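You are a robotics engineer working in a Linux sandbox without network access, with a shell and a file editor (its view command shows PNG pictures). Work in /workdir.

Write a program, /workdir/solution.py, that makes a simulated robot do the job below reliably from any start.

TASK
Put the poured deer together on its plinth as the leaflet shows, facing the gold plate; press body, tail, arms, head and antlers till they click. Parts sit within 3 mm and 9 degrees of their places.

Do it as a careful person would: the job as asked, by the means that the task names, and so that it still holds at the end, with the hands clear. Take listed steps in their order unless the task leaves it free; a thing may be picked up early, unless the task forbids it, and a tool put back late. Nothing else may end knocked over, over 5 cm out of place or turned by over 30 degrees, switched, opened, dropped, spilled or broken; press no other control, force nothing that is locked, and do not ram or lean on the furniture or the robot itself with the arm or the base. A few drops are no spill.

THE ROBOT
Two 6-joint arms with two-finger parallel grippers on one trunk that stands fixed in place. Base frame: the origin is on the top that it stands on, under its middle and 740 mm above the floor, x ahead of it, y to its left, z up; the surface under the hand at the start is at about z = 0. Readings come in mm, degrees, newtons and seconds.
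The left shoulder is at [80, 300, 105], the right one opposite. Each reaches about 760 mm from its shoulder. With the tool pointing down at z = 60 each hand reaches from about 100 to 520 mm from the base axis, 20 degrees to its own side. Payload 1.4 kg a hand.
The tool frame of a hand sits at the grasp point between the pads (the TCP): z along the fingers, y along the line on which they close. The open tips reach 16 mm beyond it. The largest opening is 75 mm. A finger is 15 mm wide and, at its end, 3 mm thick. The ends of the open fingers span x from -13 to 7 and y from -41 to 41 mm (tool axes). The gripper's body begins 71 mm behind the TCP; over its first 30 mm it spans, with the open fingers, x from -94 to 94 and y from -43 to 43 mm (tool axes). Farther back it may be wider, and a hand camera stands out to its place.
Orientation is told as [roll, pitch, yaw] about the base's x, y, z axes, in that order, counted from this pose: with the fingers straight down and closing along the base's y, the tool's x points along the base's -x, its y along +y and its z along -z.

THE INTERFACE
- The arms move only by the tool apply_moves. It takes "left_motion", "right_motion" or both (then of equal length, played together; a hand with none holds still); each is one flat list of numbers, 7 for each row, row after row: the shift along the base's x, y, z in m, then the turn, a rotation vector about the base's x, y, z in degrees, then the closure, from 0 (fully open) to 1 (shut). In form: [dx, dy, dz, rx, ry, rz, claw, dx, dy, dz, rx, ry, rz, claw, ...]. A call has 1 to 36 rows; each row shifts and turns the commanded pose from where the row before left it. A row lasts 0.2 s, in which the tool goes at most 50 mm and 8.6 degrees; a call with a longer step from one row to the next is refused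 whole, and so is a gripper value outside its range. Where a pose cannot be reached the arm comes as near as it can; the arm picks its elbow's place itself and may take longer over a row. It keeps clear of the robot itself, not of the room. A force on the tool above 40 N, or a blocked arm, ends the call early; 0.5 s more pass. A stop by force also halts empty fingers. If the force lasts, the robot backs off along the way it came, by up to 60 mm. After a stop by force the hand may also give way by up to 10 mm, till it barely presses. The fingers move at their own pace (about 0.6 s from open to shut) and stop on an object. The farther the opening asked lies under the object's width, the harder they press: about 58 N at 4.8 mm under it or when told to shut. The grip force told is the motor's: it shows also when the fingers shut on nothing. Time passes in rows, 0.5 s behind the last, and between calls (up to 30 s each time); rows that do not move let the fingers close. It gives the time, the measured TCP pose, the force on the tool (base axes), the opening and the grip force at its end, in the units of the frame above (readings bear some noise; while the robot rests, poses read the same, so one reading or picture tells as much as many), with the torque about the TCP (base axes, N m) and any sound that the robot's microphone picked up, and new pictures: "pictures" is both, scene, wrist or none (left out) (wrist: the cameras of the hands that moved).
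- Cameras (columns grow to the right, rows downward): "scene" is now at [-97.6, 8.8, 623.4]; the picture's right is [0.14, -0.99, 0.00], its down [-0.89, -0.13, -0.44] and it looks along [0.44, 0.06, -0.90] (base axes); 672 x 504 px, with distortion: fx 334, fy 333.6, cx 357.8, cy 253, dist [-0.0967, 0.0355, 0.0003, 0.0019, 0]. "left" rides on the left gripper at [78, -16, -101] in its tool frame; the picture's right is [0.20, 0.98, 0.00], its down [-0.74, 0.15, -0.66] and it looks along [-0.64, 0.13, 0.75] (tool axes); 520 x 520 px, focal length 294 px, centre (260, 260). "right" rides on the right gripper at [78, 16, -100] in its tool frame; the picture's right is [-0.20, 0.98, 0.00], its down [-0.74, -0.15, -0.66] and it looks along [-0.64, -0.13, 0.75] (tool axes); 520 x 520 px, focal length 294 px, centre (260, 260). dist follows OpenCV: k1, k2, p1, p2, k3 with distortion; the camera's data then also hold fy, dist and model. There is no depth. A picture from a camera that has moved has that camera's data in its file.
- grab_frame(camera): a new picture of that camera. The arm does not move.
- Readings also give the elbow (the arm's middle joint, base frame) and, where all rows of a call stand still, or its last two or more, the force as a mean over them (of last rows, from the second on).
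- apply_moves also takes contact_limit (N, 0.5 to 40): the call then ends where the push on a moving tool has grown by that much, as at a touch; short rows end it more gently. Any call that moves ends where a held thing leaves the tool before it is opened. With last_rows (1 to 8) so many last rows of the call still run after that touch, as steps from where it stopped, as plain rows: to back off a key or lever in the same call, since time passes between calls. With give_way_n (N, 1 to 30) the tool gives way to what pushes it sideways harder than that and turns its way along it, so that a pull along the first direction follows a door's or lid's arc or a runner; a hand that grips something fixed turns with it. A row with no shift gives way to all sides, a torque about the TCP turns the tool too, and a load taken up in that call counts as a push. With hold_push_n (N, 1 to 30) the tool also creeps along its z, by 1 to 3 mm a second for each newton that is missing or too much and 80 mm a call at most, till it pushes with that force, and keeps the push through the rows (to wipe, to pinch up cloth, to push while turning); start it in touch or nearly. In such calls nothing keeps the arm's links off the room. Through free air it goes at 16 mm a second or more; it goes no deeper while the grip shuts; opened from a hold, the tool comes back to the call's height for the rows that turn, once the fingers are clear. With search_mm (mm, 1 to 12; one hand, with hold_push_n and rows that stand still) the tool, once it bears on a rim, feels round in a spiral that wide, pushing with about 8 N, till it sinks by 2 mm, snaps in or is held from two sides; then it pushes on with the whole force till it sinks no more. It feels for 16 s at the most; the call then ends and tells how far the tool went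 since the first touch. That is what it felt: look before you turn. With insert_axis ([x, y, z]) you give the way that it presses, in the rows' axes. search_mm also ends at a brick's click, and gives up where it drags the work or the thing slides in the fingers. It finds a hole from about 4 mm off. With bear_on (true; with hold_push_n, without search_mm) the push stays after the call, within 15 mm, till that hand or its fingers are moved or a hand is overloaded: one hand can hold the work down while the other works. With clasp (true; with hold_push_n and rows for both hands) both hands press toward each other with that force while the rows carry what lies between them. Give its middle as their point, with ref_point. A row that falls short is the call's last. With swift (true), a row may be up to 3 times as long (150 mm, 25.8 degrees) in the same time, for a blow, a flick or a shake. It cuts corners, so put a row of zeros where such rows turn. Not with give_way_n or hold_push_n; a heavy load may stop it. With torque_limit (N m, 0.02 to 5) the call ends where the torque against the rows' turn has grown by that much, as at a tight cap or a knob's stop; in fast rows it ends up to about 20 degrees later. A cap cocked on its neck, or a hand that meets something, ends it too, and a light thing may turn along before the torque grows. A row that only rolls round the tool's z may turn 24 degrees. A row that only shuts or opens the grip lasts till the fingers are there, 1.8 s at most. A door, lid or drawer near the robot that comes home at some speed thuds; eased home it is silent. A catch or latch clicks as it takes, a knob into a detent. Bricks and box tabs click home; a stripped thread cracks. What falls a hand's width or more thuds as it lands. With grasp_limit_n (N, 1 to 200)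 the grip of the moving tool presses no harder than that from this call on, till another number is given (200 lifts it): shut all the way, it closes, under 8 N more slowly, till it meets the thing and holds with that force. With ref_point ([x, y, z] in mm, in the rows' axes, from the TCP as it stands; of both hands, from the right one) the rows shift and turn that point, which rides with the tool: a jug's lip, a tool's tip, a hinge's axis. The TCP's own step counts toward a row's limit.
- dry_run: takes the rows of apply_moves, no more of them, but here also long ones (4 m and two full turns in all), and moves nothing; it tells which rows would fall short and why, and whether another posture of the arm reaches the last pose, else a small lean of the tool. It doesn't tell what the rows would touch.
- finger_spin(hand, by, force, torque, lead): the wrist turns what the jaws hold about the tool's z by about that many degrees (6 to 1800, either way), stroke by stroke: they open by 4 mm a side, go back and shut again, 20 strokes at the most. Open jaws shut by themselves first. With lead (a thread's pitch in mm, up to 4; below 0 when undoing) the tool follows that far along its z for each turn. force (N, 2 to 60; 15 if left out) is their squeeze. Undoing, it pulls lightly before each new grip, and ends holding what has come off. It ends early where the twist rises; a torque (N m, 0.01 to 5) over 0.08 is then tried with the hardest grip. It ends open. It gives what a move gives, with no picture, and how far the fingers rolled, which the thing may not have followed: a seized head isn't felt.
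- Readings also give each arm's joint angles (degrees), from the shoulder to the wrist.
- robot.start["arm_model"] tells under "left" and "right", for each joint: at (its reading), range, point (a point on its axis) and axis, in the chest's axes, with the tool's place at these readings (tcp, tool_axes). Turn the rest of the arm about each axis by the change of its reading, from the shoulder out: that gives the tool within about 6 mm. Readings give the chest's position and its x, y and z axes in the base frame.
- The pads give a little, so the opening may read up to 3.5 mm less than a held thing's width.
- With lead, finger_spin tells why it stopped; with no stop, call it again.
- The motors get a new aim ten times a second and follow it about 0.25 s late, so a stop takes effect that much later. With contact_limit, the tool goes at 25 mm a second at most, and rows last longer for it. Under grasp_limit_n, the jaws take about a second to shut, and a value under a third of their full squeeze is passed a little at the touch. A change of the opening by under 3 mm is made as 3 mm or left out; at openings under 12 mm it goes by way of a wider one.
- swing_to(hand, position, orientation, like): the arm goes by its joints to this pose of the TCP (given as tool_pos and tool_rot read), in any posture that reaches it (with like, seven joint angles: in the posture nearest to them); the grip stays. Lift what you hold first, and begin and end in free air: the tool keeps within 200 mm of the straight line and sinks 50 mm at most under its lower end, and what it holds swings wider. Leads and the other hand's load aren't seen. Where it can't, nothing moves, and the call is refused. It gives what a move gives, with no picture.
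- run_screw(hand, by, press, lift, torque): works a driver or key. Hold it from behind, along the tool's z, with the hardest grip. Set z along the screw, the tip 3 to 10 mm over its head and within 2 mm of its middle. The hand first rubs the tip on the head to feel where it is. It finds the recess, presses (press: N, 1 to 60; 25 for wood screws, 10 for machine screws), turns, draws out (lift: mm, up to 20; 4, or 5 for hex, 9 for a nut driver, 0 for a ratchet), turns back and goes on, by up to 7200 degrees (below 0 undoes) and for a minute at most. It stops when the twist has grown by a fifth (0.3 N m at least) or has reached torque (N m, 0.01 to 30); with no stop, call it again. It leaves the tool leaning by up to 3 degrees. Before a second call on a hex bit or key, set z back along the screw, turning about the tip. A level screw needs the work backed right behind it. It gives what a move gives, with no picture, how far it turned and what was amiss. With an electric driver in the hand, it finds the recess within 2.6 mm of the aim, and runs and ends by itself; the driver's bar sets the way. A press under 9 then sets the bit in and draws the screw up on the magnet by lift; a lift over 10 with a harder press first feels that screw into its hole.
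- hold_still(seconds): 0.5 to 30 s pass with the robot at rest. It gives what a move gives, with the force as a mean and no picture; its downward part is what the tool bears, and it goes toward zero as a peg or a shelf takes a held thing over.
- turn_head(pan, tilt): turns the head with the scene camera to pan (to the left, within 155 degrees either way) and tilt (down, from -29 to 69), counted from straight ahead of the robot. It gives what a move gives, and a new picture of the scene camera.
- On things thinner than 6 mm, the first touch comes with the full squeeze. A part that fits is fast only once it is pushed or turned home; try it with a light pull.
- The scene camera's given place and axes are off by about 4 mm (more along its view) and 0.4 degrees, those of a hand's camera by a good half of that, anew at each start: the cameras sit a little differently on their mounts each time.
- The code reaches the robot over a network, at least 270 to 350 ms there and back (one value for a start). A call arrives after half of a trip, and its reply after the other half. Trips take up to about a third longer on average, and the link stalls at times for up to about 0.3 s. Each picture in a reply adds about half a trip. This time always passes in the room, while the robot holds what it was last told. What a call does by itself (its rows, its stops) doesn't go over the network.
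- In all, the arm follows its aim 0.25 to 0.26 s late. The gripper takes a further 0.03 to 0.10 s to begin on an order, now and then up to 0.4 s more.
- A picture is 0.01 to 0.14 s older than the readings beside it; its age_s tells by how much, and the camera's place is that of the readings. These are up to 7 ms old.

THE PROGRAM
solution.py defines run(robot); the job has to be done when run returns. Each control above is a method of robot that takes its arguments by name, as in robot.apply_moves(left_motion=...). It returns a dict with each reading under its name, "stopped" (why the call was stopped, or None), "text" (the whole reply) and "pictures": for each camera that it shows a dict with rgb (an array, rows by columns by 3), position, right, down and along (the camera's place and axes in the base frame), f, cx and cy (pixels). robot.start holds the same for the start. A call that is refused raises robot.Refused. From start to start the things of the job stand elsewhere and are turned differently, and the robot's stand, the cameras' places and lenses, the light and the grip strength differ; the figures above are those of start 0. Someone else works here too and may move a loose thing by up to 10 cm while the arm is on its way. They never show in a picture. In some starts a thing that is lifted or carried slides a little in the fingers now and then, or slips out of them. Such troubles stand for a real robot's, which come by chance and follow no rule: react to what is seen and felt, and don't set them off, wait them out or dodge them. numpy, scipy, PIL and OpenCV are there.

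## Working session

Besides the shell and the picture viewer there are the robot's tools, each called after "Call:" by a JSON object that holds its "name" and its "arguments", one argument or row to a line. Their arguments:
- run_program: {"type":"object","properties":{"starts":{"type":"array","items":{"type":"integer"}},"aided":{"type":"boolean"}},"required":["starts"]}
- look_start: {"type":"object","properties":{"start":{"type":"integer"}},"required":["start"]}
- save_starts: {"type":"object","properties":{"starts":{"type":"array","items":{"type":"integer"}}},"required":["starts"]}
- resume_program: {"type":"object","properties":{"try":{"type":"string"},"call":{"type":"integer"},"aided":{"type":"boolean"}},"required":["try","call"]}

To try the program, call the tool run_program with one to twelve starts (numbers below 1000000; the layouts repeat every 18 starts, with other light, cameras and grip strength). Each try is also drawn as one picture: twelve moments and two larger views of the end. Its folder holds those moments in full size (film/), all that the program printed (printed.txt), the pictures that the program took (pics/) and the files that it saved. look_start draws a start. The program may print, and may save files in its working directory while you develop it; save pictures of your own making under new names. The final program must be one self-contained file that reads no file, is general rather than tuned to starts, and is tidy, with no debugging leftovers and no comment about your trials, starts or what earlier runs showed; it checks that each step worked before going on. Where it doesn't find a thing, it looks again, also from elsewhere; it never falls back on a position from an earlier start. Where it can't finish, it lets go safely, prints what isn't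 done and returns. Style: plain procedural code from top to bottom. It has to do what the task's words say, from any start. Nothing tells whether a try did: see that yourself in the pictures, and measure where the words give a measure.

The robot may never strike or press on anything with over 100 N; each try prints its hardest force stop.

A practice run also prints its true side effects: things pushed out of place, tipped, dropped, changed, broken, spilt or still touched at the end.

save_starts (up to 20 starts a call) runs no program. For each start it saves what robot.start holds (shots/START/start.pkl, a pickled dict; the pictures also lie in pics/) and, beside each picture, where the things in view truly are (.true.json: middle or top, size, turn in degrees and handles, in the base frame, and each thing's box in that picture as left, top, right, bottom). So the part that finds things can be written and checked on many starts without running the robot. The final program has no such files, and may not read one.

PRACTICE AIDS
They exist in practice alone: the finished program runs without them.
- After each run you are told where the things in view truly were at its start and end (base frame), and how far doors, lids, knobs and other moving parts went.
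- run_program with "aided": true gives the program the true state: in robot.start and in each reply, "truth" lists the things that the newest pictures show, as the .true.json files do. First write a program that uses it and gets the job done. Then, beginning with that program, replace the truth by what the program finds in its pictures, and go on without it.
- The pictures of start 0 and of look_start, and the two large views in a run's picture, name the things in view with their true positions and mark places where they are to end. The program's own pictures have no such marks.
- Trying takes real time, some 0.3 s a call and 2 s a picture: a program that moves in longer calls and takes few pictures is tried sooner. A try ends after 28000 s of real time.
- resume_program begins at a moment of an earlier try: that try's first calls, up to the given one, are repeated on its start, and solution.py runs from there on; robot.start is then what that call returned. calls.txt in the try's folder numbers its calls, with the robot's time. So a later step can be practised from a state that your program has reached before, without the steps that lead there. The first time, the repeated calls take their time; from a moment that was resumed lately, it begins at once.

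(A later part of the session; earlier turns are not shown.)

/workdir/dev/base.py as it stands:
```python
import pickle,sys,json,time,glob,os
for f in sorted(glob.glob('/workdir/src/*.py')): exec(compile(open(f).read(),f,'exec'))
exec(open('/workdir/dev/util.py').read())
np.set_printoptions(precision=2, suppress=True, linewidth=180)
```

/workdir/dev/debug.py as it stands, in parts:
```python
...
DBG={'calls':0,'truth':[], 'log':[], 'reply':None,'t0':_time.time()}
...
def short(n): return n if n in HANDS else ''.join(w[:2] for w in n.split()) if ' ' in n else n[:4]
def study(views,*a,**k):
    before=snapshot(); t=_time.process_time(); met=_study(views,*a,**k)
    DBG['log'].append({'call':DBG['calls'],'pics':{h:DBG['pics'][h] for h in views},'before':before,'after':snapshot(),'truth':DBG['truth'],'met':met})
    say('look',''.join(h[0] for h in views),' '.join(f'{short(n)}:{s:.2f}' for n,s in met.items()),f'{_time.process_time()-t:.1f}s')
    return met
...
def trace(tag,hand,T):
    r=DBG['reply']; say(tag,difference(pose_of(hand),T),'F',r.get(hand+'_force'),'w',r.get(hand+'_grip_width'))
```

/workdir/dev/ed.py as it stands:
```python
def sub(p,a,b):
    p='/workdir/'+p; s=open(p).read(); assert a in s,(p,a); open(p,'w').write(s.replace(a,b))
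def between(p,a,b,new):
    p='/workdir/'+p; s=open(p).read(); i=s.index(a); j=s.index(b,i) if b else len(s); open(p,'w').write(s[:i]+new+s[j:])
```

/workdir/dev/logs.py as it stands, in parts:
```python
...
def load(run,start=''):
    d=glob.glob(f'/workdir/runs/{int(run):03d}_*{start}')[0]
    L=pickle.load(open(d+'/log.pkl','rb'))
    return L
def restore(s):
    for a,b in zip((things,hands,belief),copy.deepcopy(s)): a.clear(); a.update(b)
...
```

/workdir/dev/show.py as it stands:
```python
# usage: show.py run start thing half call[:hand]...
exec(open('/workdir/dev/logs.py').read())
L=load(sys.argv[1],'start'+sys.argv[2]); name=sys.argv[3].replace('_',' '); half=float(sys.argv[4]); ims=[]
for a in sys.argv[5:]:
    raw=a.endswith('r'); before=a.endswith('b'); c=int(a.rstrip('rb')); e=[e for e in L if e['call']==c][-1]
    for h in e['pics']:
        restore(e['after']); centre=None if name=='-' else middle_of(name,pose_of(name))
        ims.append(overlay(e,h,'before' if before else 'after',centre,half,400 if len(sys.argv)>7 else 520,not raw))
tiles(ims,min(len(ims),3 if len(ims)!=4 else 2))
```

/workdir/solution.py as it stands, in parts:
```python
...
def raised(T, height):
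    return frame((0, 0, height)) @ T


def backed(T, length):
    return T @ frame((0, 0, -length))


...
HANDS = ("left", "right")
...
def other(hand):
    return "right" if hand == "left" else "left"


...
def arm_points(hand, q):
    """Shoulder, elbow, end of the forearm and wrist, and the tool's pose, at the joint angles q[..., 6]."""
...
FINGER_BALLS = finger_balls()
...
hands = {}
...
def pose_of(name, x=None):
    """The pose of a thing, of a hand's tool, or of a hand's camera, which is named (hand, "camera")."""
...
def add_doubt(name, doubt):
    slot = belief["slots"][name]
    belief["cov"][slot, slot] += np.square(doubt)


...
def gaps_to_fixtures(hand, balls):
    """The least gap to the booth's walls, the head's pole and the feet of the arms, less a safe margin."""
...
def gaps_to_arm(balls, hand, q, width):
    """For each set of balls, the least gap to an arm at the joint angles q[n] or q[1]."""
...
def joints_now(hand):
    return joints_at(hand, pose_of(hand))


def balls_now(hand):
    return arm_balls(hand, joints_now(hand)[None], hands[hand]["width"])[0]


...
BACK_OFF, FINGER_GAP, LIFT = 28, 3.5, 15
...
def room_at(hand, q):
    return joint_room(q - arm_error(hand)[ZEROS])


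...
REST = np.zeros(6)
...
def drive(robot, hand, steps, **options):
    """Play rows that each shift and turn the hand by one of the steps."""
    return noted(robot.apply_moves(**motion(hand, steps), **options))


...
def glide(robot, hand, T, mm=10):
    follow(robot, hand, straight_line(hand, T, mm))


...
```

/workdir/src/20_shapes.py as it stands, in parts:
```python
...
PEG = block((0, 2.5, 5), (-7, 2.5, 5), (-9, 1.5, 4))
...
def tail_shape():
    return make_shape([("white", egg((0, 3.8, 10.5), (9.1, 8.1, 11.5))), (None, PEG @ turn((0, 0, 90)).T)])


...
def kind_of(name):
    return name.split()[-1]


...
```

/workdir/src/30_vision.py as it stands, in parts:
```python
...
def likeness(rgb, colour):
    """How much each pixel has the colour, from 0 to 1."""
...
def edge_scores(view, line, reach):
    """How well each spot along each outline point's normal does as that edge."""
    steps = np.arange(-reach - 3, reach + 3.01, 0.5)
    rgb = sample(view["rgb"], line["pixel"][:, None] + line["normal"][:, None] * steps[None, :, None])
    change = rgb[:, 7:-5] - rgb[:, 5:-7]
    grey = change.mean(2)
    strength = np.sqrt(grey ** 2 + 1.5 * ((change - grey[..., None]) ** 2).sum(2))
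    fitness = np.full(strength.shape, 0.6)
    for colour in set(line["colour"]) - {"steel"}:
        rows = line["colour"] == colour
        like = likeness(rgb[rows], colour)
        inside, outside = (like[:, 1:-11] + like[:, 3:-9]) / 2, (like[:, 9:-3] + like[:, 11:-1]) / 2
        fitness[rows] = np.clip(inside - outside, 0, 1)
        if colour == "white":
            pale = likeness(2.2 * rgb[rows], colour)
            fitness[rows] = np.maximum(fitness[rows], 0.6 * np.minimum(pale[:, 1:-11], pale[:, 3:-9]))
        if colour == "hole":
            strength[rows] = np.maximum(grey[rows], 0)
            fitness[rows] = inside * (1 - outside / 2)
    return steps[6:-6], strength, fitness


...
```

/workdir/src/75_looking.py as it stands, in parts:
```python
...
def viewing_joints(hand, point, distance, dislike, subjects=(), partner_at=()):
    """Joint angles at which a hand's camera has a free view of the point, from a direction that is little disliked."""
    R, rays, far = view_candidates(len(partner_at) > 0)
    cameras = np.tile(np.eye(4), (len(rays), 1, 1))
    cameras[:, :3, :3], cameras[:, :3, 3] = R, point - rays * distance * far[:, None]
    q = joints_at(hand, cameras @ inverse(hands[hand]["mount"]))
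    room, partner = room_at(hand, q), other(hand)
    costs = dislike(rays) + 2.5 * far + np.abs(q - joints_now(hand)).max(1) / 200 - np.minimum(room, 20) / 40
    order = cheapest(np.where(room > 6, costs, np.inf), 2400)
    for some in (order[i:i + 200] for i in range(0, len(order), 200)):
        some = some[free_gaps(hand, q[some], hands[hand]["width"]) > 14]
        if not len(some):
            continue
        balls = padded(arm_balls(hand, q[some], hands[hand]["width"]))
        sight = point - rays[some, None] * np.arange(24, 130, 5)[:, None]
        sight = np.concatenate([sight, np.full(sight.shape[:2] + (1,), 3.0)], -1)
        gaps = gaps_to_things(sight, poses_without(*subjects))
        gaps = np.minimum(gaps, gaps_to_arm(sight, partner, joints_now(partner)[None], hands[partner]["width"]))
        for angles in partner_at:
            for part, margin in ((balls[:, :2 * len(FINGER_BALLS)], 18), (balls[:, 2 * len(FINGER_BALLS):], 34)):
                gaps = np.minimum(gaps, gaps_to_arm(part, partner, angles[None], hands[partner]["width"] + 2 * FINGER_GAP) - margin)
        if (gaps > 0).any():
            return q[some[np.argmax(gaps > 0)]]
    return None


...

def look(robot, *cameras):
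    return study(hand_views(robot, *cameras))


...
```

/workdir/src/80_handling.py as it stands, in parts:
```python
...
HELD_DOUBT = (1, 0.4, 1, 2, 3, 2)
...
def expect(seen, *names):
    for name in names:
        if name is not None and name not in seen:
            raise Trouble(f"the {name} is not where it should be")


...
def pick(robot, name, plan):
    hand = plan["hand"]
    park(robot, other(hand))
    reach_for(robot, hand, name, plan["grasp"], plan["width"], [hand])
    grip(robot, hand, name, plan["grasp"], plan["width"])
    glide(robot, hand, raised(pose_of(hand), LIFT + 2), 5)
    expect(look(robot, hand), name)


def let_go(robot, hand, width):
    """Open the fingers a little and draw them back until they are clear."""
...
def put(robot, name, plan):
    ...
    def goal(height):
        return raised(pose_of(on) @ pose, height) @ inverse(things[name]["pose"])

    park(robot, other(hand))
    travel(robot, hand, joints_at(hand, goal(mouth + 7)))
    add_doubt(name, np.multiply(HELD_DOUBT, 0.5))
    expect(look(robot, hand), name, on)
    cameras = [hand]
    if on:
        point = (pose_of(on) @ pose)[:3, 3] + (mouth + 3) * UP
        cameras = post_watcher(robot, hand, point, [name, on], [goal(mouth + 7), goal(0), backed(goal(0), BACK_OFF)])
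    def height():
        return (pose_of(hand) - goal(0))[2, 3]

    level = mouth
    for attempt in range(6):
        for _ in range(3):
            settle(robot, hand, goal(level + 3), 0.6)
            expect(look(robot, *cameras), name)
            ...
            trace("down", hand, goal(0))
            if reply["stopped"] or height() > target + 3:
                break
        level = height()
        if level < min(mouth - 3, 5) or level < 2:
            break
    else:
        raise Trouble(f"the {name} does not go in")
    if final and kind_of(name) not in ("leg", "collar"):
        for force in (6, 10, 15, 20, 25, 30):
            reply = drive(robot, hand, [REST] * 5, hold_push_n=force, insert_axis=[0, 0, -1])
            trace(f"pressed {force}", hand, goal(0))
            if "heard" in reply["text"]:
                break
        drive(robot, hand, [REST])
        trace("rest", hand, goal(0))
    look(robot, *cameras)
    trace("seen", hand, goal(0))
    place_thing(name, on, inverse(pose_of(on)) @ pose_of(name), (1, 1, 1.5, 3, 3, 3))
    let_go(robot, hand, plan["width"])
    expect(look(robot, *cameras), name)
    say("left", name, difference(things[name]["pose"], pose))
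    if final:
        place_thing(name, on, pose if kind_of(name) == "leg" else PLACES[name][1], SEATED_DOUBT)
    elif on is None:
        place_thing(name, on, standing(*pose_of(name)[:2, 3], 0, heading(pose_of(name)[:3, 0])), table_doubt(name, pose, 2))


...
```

```bash
cd /workdir; ls -l --time-style=full-iso solution.py runs/014_start*/printed.txt; cat > dev/t7.py <<'EOF'
exec(open('/workdir/dev/logs.py').read())
L=load(14,'start0'); print([(e['call'],[t['centre'][:2] for t in e['truth'] if 'plinth' in t['name']]) for e in L][-12:])
for run,c in ((14,111),(13,70)):
    L=load(run,'start4'); e=[e for e in L if e['call']==c][0]; restore(e['after'])
    for h in HANDS:
        q=joints_now(h); print(h,q,room_at(h,q)); B=balls_now(h); nf=2*len(FINGER_BALLS)
        print([round(float(gaps_to_arm(B[None,s],other(h),joints_now(other(h))[None],hands[other(h)]['width'])[0])) for s in (slice(0,nf),slice(nf,nf+16),slice(nf+16,nf+20),slice(nf+20,nf+23),slice(nf+23,None))],gaps_to_fixtures(h,B[None]))
        print(arm_points(h,q)[0].round(0).tolist(),pose_of(h)[:3,3],pose_of((h,'camera'))[:3,3])
EOF
python dev/t7.py; python dev/show.py 14 0 tail 30 144 146 150 150r; cp view/a.png view/b.png; python dev/show.py 14 0 body 80 127 135 138
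```

```text
-rw-r--r-- 1 agent agent  5456 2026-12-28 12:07:52.807449342 +0000 runs/014_start0/printed.txt
-rw-r--r-- 1 agent agent  4566 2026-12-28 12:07:33.829779570 +0000 runs/014_start4/printed.txt
-rw-r--r-- 1 agent agent 85528 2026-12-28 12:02:06.795464881 +0000 solution.py
[(109, [[196.0, 44.0]]), (111, [[196.0, 44.0]]), (113, [[196.0, 44.0]]), (117, [[196.0, 44.0]]), (119, [[196.0, 44.0]]), (127, [[196.0, 44.0]]), (135, [[195.0, 44.0]]), (138, [[193.0, 47.0]]), (142, [[193.0, 47.0]]), (144, [[193.0, 47.0]]), (146, [[193.0, 47.0]]), (150, [[193.0, 47.0]])]
left [ 53.85  12.58 102.19  65.7   88.64 -92.83] 22.165576756340386
[24, 10, 76, 24, 86] [125.95]
[[72.0, 284.0, 105.0], [106.0, 237.0, 363.0], [252.0, 38.0, 314.0], [251.0, 38.0, 241.0]] [283.16  61.03  74.69] [339.89 118.28 174.01]
right [ 29.24  10.75 100.52  49.76  64.36  15.81] 40.42614912806273
[18, 42, 54, 71, 92] [185.37]
[[78.0, -290.0, 105.0], [121.0, -266.0, 364.0], [339.0, -144.0, 331.0], [359.0, -132.0, 262.0]] [330.21 -56.25 114.68] [ 248.24 -114.9   190.28]
left [ 56.64  12.06 106.7   60.86 104.3  -90.11] 26.475478859561207
[31, 23, 52, 9, 58] [115.96]
[[71.0, 283.0, 105.0], [101.0, 237.0, 363.0], [235.0, 34.0, 298.0], [236.0, 33.0, 224.0]] [306.07  77.2   75.92] [337.11 119.53 192.52]
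right [ 24.84  21.89 125.44 -15.89  37.75  87.4 ] 15.093406621500051
[36, 58, 26, 84, 113] [197.5]
[[78.0, -292.0, 105.0], [168.0, -250.0, 350.0], [333.0, -174.0, 176.0], [383.0, -150.0, 127.0]] [366.41  14.67  83.95] [303.05 -50.34 171.47]
```

View /workdir/view/b.png

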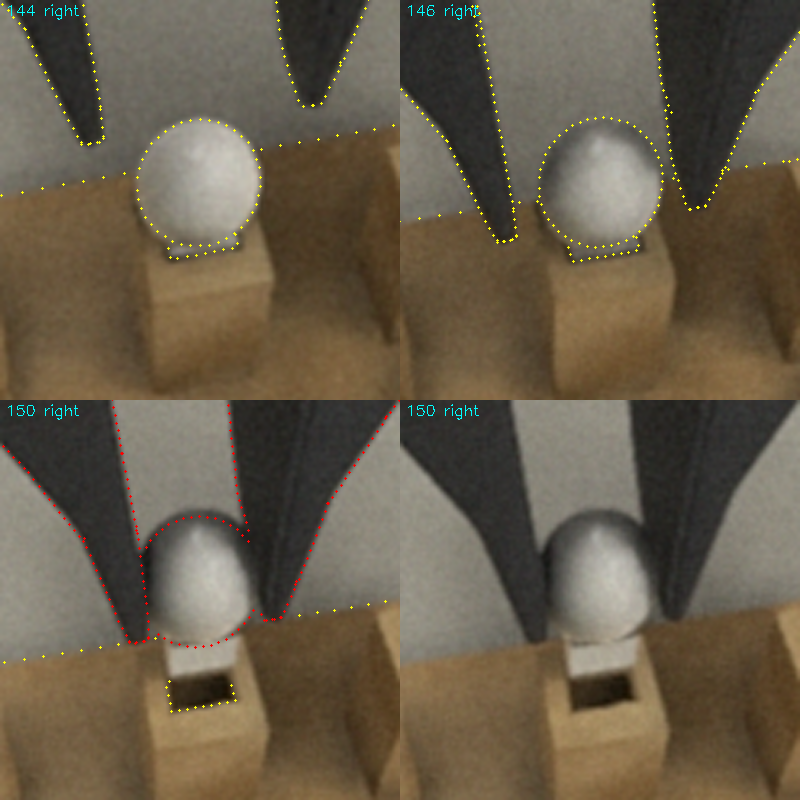

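View /workdir/view/a.png

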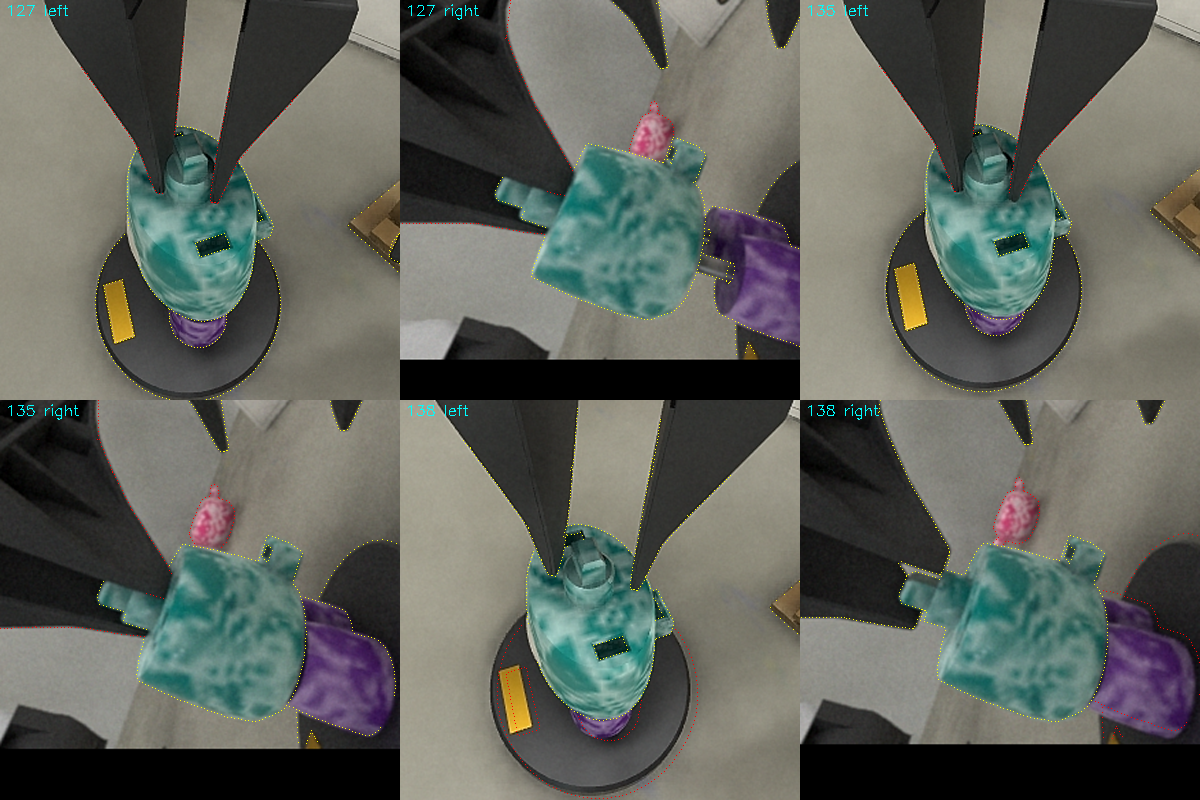

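```bash
cd /workdir; python - <<'EOF'
exec(open('/workdir/dev/ed.py').read())
sub('src/30_vision.py','''            pale = likeness(2.2 * rgb[rows], colour)
            fitness[rows] = np.maximum(fitness[rows], 0.6 * np.minimum(pale[:, 1:-11], pale[:, 3:-9]))''','''            grey_inside = likeness(rgb[rows] / (rgb[rows].max(2, keepdims=True) + 0.05) * 1.5, colour)
            fitness[rows] = np.maximum(fitness[rows], 0.6 * grey_inside[:, 2:-10])''')
sub('src/20_shapes.py','(None, PEG @ turn','("white", PEG @ turn')
sub('src/75_looking.py','[:, :2 * len(FINGER_BALLS)], 18)','[:, :2 * len(FINGER_BALLS)], 26)')
sub('src/80_handling.py','[goal(mouth + 7), goal(0), backed(goal(0), BACK_OFF)]','[*map(goal, np.linspace(mouth + 7, 0, 3)), backed(goal(0), BACK_OFF)]')
between('src/80_handling.py','    if final and kind_of','    look(robot, *cameras)\n    trace("seen"','''    if final and kind_of(name) not in ("leg", "collar"):
        for force in (8, 14, 20, 25, 30):
            reply = drive(robot, hand, [REST] * 5, hold_push_n=force, insert_axis=[0, 0, -1])
            trace(f"pressed {force}", hand, goal(0))
            if "heard" in reply["text"]:
                break
        drive(robot, hand, [REST] * 5, hold_push_n=1, insert_axis=[0, 0, -1])
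        trace("rest", hand, goal(0))
    add_doubt(name, HELD_DOUBT)
    if on:
        add_doubt("plinth" if final else on, (1.5, 1.5, 0, 0, 0, 1.5))
''')
sub('src/80_handling.py','''    let_go(robot, hand, plan["width"])
    expect(look''','''    let_go(robot, hand, plan["width"])
    if on:
        add_doubt("plinth" if final else on, (1.5, 1.5, 0, 0, 0, 1.5))
    expect(look''')
sub('src/80_handling.py','''    glide(robot, hand, raised(pose_of(hand), LIFT + 2), 5)
    expect(look(robot, hand), name)''','''    glide(robot, hand, raised(pose_of(hand), LIFT + 2), 5)
    look(robot, hand)''')
sub('dev/debug.py',"    say('look',''.join(h[0] for h in views),' '.join(f'{short(n)}:{s:.2f}' for n,s in met.items()),f'{_time.process_time()-t:.1f}s')","    say('look',''.join(h[0] for h in views),' '.join(f'{short(n)}:{100*s:.0f}' for n,s in met.items()))")
EOF
cat >> dev/debug.py <<'EOF'
import sys as _sys
_out=open('out.txt','w')
def say(*a): print(f"[{DBG['calls']}]",*a,file=_out,flush=True)
EOF
cat src/*.py dev/debug.py dev/e7.py > solution.py
```

```text
(no output)
```

Call:
{"name": "run_program", "arguments": {
  "starts": [0,4,5,7],
  "aided": true
}}

```text
start 0: the program ran to its end; ended at 652 s after 263 calls; force stops 0; side effects: deer body is still touched; picture: runs/015_start0/film.png
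truly, at the start (base frame, mm): figure plinth middle [196.0, 44.0, 32.0], turned -109.0 degrees; deer leg middle [153.0, 228.0, 18.0], turned 179.0 degrees; deer leg middle [285.0, 173.0, 18.0], turned 28.0 degrees; bell collar middle [494.0, -184.0, 6.0], turned 89.0 degrees; deer body middle [345.0, 87.0, 37.0], turned -157.0 degrees; deer head middle [310.0, 409.0, 23.0], turned -176.0 degrees; deer tail middle [348.0, -90.0, 51.0], turned -91.0 degrees; deer arm middle [168.0, -120.0, 10.0], turned -53.0 degrees; antler middle [337.0, -48.0, 61.0], turned 179.0 degrees; deer arm middle [391.0, -327.0, 10.0], turned 111.0 degrees; antler middle [336.0, -174.0, 61.0], turned -1.0 degrees; deer leaflet middle [577.0, 189.0, 133.0], turned -79.0 degrees; figure parts rack middle [344.0, -90.0, 22.0], turned -91.0 degrees
truly, at the end (base frame, mm): figure plinth middle [208.0, 71.0, 32.0], turned -108.0 degrees; deer leg middle [213.0, 87.0, 32.0], turned 100.0 degrees; deer leg middle [202.0, 54.0, 33.0], turned -23.0 degrees; bell collar middle [474.0, -97.0, 6.0], turned 97.0 degrees; deer body middle [213.0, 69.0, 87.0], turned -108.0 degrees; deer head middle [310.0, 409.0, 23.0], turned -176.0 degrees; deer tail middle [240.0, 60.0, 74.0], turned -108.0 degrees; deer arm middle [197.0, 37.0, 91.0], turned -109.0 degrees; antler middle [337.0, -48.0, 61.0], turned 179.0 degrees; deer arm middle [391.0, -327.0, 10.0], turned 111.0 degrees; antler middle [336.0, -174.0, 61.0], turned -1.0 degrees; figure parts rack middle [344.0, -90.0, 22.0], turned -91.0 degrees; deer leaflet middle [577.0, 189.0, 133.0], turned -79.0 degrees

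start 4: the program ran to its end; ended at 701 s after 285 calls; force stops 0; side effects: deer body is still touched; picture: runs/015_start4/film.png
truly, at the start (base frame, mm): figure plinth middle [297.0, 70.0, 32.0], turned -147.0 degrees; deer leg middle [205.0, 260.0, 18.0], turned -176.0 degrees; deer leg middle [297.0, 230.0, 18.0], turned 80.0 degrees; bell collar middle [158.0, -118.0, 6.0], turned -125.0 degrees; deer body middle [128.0, 47.0, 37.0], turned 87.0 degrees; deer head middle [125.0, 178.0, 23.0], turned -167.0 degrees; deer tail middle [323.0, -149.0, 51.0], turned -72.0 degrees; deer arm middle [394.0, -333.0, 10.0], turned -81.0 degrees; antler middle [299.0, -113.0, 61.0], turned -162.0 degrees; deer arm middle [425.0, 74.0, 10.0], turned -63.0 degrees; antler middle [338.0, -233.0, 61.0], turned 18.0 degrees; figure parts rack middle [319.0, -150.0, 22.0], turned -72.0 degrees; deer leaflet middle [582.0, 111.0, 133.0], turned -90.0 degrees
truly, at the end (base frame, mm): figure plinth middle [291.0, 65.0, 36.0], turned -142.0 degrees; deer leg middle [304.0, 76.0, 37.0], turned 43.0 degrees; deer leg middle [278.0, 55.0, 35.0], turned 180.0 degrees; bell collar middle [158.0, -118.0, 6.0], turned -125.0 degrees; deer body middle [290.0, 59.0, 90.0], turned -141.0 degrees; deer head middle [125.0, 178.0, 23.0], turned -167.0 degrees; deer tail middle [309.0, 37.0, 78.0], turned -142.0 degrees; deer arm middle [259.0, 41.0, 90.0], turned -143.0 degrees; antler middle [299.0, -113.0, 61.0], turned -162.0 degrees; deer arm middle [315.0, 85.0, 97.0], turned -141.0 degrees; antler middle [338.0, -233.0, 61.0], turned 18.0 degrees; deer leaflet middle [582.0, 111.0, 133.0], turned -90.0 degrees; figure parts rack middle [319.0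, -151.0, 22.0], turned -72.0 degrees

start 5: the program ran to its end; ended at 539 s after 222 calls; force stops 0; side effects: deer tail is still touched; picture: runs/015_start5/film.png
truly, at the start (base frame, mm): figure plinth middle [302.0, 137.0, 32.0], turned -95.0 degrees; deer leg middle [173.0, 225.0, 18.0], turned -47.0 degrees; deer leg middle [129.0, 431.0, 18.0], turned 48.0 degrees; bell collar middle [171.0, 305.0, 6.0], turned 159.0 degrees; deer body middle [358.0, 401.0, 37.0], turned 79.0 degrees; deer head middle [328.0, 256.0, 23.0], turned -170.0 degrees; deer tail middle [247.0, -123.0, 51.0], turned -69.0 degrees; deer arm middle [282.0, -68.0, 10.0], turned -69.0 degrees; antler middle [221.0, -88.0, 61.0], turned -159.0 degrees; deer arm middle [178.0, 46.0, 10.0], turned 17.0 degrees; antler middle [268.0, -206.0, 61.0], turned 21.0 degrees; figure parts rack middle [244.0, -125.0, 22.0], turned -69.0 degrees; deer leaflet middle [609.0, 124.0, 133.0], turned -88.0 degrees
truly, at the end (base frame, mm): figure plinth middle [303.0, 136.0, 32.0], turned -96.0 degrees; deer leg middle [305.0, 152.0, 32.0], turned -71.0 degrees; deer leg middle [302.0, 118.0, 32.0], turned -154.0 degrees; bell collar middle [171.0, 305.0, 6.0], turned 159.0 degrees; deer body middle [308.0, 135.0, 87.0], turned -95.0 degrees; deer head middle [328.0, 256.0, 23.0], turned -170.0 degrees; deer tail middle [337.0, 133.0, 83.0], turned -93.0 degrees; deer arm middle [282.0, -68.0, 10.0], turned -69.0 degrees; antler middle [221.0, -88.0, 61.0], turned -159.0 degrees; deer arm middle [178.0, 46.0, 10.0], turned 17.0 degrees; antler middle [267.0, -206.0, 61.0], turned 21.0 degrees; deer leaflet middle [609.0, 124.0, 133.0], turned -88.0 degrees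; figure parts rack middle [244.0, -125.0, 22.0], turned -69.0 degrees

start 7: the program ran to its end; ended at 250 s after 75 calls; force stops 0; side effects: none; picture: runs/015_start7/film.png
truly, at the start (base frame, mm): figure plinth middle [236.0, 231.0, 32.0], turned -56.0 degrees; deer leg middle [167.0, 116.0, 18.0], turned 32.0 degrees; deer leg middle [394.0, 91.0, 18.0], turned 17.0 degrees; bell collar middle [454.0, -288.0, 6.0], turned 14.0 degrees; deer body middle [403.0, 347.0, 37.0], turned -58.0 degrees; deer head middle [406.0, 507.0, 23.0], turned 146.0 degrees; deer tail middle [283.0, -159.0, 51.0], turned -74.0 degrees; deer arm middle [298.0, 2.0, 10.0], turned 8.0 degrees; antler middle [260.0, -122.0, 61.0], turned -164.0 degrees; deer arm middle [299.0, 60.0, 10.0], turned -155.0 degrees; antler middle [295.0, -243.0, 61.0], turned 16.0 degrees; figure parts rack middle [279.0, -160.0, 22.0], turned -74.0 degrees; deer leaflet middle [618.0, -10.0, 133.0], turned -83.0 degrees
truly, at the end (base frame, mm): figure plinth middle [236.0, 231.0, 32.0], turned -56.0 degrees; deer leg middle [167.0, 116.0, 18.0], turned 32.0 degrees; deer leg middle [394.0, 91.0, 18.0], turned 17.0 degrees; bell collar middle [454.0, -288.0, 6.0], turned 14.0 degrees; deer body middle [403.0, 347.0, 37.0], turned -58.0 degrees; deer head middle [406.0, 507.0, 23.0], turned 146.0 degrees; deer tail middle [283.0, -159.0, 51.0], turned -74.0 degrees; deer arm middle [298.0, 2.0, 10.0], turned 8.0 degrees; antler middle [260.0, -122.0, 61.0], turned -164.0 degrees; deer arm middle [299.0, 60.0, 10.0], turned -155.0 degrees; antler middle [295.0, -243.0, 61.0], turned 16.0 degrees; figure parts rack middle [279.0, -160.0, 22.0], turned -74.0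 degrees; deer leaflet middle [618.0, -10.0, 133.0], turned -83.0 degrees
```

```bash
cd /workdir; sed -n '/plan body/,$p' runs/015_start0/out.txt | cut -c1-150; tail -8 runs/015_start7/out.txt
```

```text
[144] plan body left to plinth 0.3
[148] look l rack:88 body:99 goan:100 left:88
[150] look l rack:94 body:96 left:94
[153] look l rack:100 body:97 left:91
[162] look l rack:96 body:98
[162] plan body left to plinth 0.2
[164] look l rack:90 plin:99 body:98 sele:94 goan:90
[172] look lr rack:91 plin:91 body:86 sele:81 right:80 file:67 tail:50
[172] above [-0.  -0.2 18.1  0.   0.2  0.1] F [-0.8, 0.4, -0.2] w 17.1
[173] down [ 0.8 -0.3 11.5 -0.   0.1  0.1] F [0.6, -1.0, 0.0] w 17.1
[174]   ~ stopped in row 9 (left hand): the force on the tool changed by as much as was asked; the commanded pose now lies on the row's line, as far a
[174] down [-0.3  0.3  2.3 -0.3 -0.  -0. ] F [0.0, 0.3, -0.5] w 17.1
[175] pressed 8 [-1.1  0.5  1.8 -1.  -0.4 -0.3] F [1.4, 0.4, 6.8] w 17.1
[176] pressed 14 [-1.4  1.1  0.5 -1.5 -0.7 -0.2] F [0.4, 1.4, 10.5] w 17.1
[177]   ~ heard: snap
[177] pressed 20 [-1.3  0.1 -0.6 -2.5 -0.8 -0.2] F [2.5, 1.8, 17.3] w 17.1
[178] rest [-0.6 -0.4  0.1 -1.9 -0.4 -0.2] F [-0.2, 0.5, 3.4] w 17.5
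[179] look lr rack:93 plin:90 body:90 sele:71 right:82 file:88 tail:61
[179] seen [-0.5 -0.6  1.2 -0.  -0.3  0.1] F [1.2, 1.7, 4.6] w 17.1
[182] look lr rack:93 plin:89 body:90 sele:81 left:93 right:81 file:89 tail:56
[182] left body [ 0.4 -0.   1.3  0.   0.1  0. ]
[182] plan tail right to body 0.1
[186] look r rack:83 blan:100 tail:100 goan:96 right:92
[188] look r rack:90 grar:97 blan:100 tail:89 goan:94 right:93
[192] look r rack:90 grar:87 blan:99 tail:68 goan:95 right:89
[197] look r rack:93 grar:100 blan:100 tail:88 goan:96
[197] plan tail right to body 0.0
[199] look r rack:96 plin:99 body:93 orar:98 tail:96
[207] look lr rack:99 plin:89 body:90 file:87 sele:85 orar:97 tail:83 left:75
[207] above [-0.6 -0.2 10.4 -0.   1.   0.1] F [0.2, -0.6, 0.0] w 16.7
[208] down [-0.2  0.3  1.9  0.4 -0.2  0.2] F [1.4, 2.0, 0.2] w 16.7
[209] pressed 8 [-0.3 -0.   0.8  0.9 -0.4  0.2] F [-0.4, -0.5, 4.6] w 16.7
[210] pressed 14 [-0.7  0.   0.2  1.4 -0.6  0.1] F [1.4, -0.4, 11.2] w 16.7
[211]   ~ heard: snap
[211] pressed 20 [-0.7 -0.2 -1.5  2.2 -0.9 -0. ] F [2.0, -1.1, 15.6] w 16.7
[212] rest [-0.6 -0.3 -0.8  2.  -0.7 -0. ] F [-0.7, -2.4, 5.6] w 16.7
[213] look lr rack:98 plin:89 body:93 file:79 sele:85 orar:90 tail:91 left:74
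[213] seen [ 0.5 -0.8 -0.7  2.2  0.   0. ] F [-0.9, -2.9, 5.7] w 16.7
[216] look lr rack:93 plin:91 body:93 file:79 sele:85 orar:97 tail:86 left:79 right:78
[216] left tail [-0.2  0.2 -0.2  1.6  2.7  0.4]
[216] plan orange arm right to left 10.3
[221] look r rack:100 plin:99 body:75 sele:88 orar:93 tail:71 right:91
[223] look r plin:100 body:81 sele:58 orar:98 right:91
[226] look r plin:99 sele:70 orar:87 right:58
[233] look r plin:100 sele:79 orar:90
[233] plan orange arm right to left 8.6
[237] look lr plin:87 body:90 file:100 orar:87 tail:96 goan:93 left:71
[241] look lr plin:74 body:86 file:97 orar:75 tail:93 goan:91 left:71
[246] look lr body:85 file:100 orar:72 tail:91 right:71
[246] plan orange arm left to body 4.6
[249] look l rack:92 plin:100 body:88 orar:88 tail:81
[252] look lr rack:87 plin:57 body:85 orar:87 blan:95 tail:83 right:82 head:81 sele:86
[252] above [-0.2 -0.3 12.  -0.9  0.5  0.6] F [1.2, 1.0, -0.5] w 18.6
[253] down [ 0.7 -1.  -0.3 -0.1  0.1 -0.1] F [-0.7, 0.3, -0.4] w 18.6
[254] pressed 8 [-0.4 -2.1 -1.8 -0.9  0.4 -0.1] F [-0.2, 3.8, 8.1] w 18.6
[255] pressed 14 [-0.9 -3.9 -2.6 -2.7  0.4 -0.2] F [-1.3, 4.6, 7.7] w 18.6
[256] pressed 20 [ -2.  -11.   -3.   -5.6   0.9  -0.7] F [-1.1, 6.9, 15.2] w 19.0
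[257] pressed 25 [ -4.4 -25.4  -6.1  -9.9   1.3  -2.6] F [-2.3, 4.2, 18.5] w 19.0
[258] pressed 30 [ -7.3 -44.5  -9.4 -15.6   1.   -5.2] F [-4.4, 0.7, 19.2] w 18.6
[259] rest [ -5.7 -35.5  -3.8 -12.7   0.6  -4.9] F [-2.4, 0.6, 11.7] w 18.6
[260] look lr rack:84 blan:94 right:70 sele:63
[260] seen [ -9.5 -35.   -1.5 -13.    0.4  -5.8] F [-2.7, 0.1, 12.0] w 18.6
[263] look lr rack:83 blan:97 goan:100 left:61 right:87
[263] TROUBLE the orange arm is not where it should be
[263] real time 723 cpu 138
[71] look r orar:96 grar:97 right:96
[71] look r orar:96 grar:97 right:96
[73] look r right:97
[73] look r right:97
[75] look r orar:100 right:87
[75] look r orar:100 right:87
[75] TROUBLE the blue antler is nowhere to be seen
[75] real time 244 cpu 69
```

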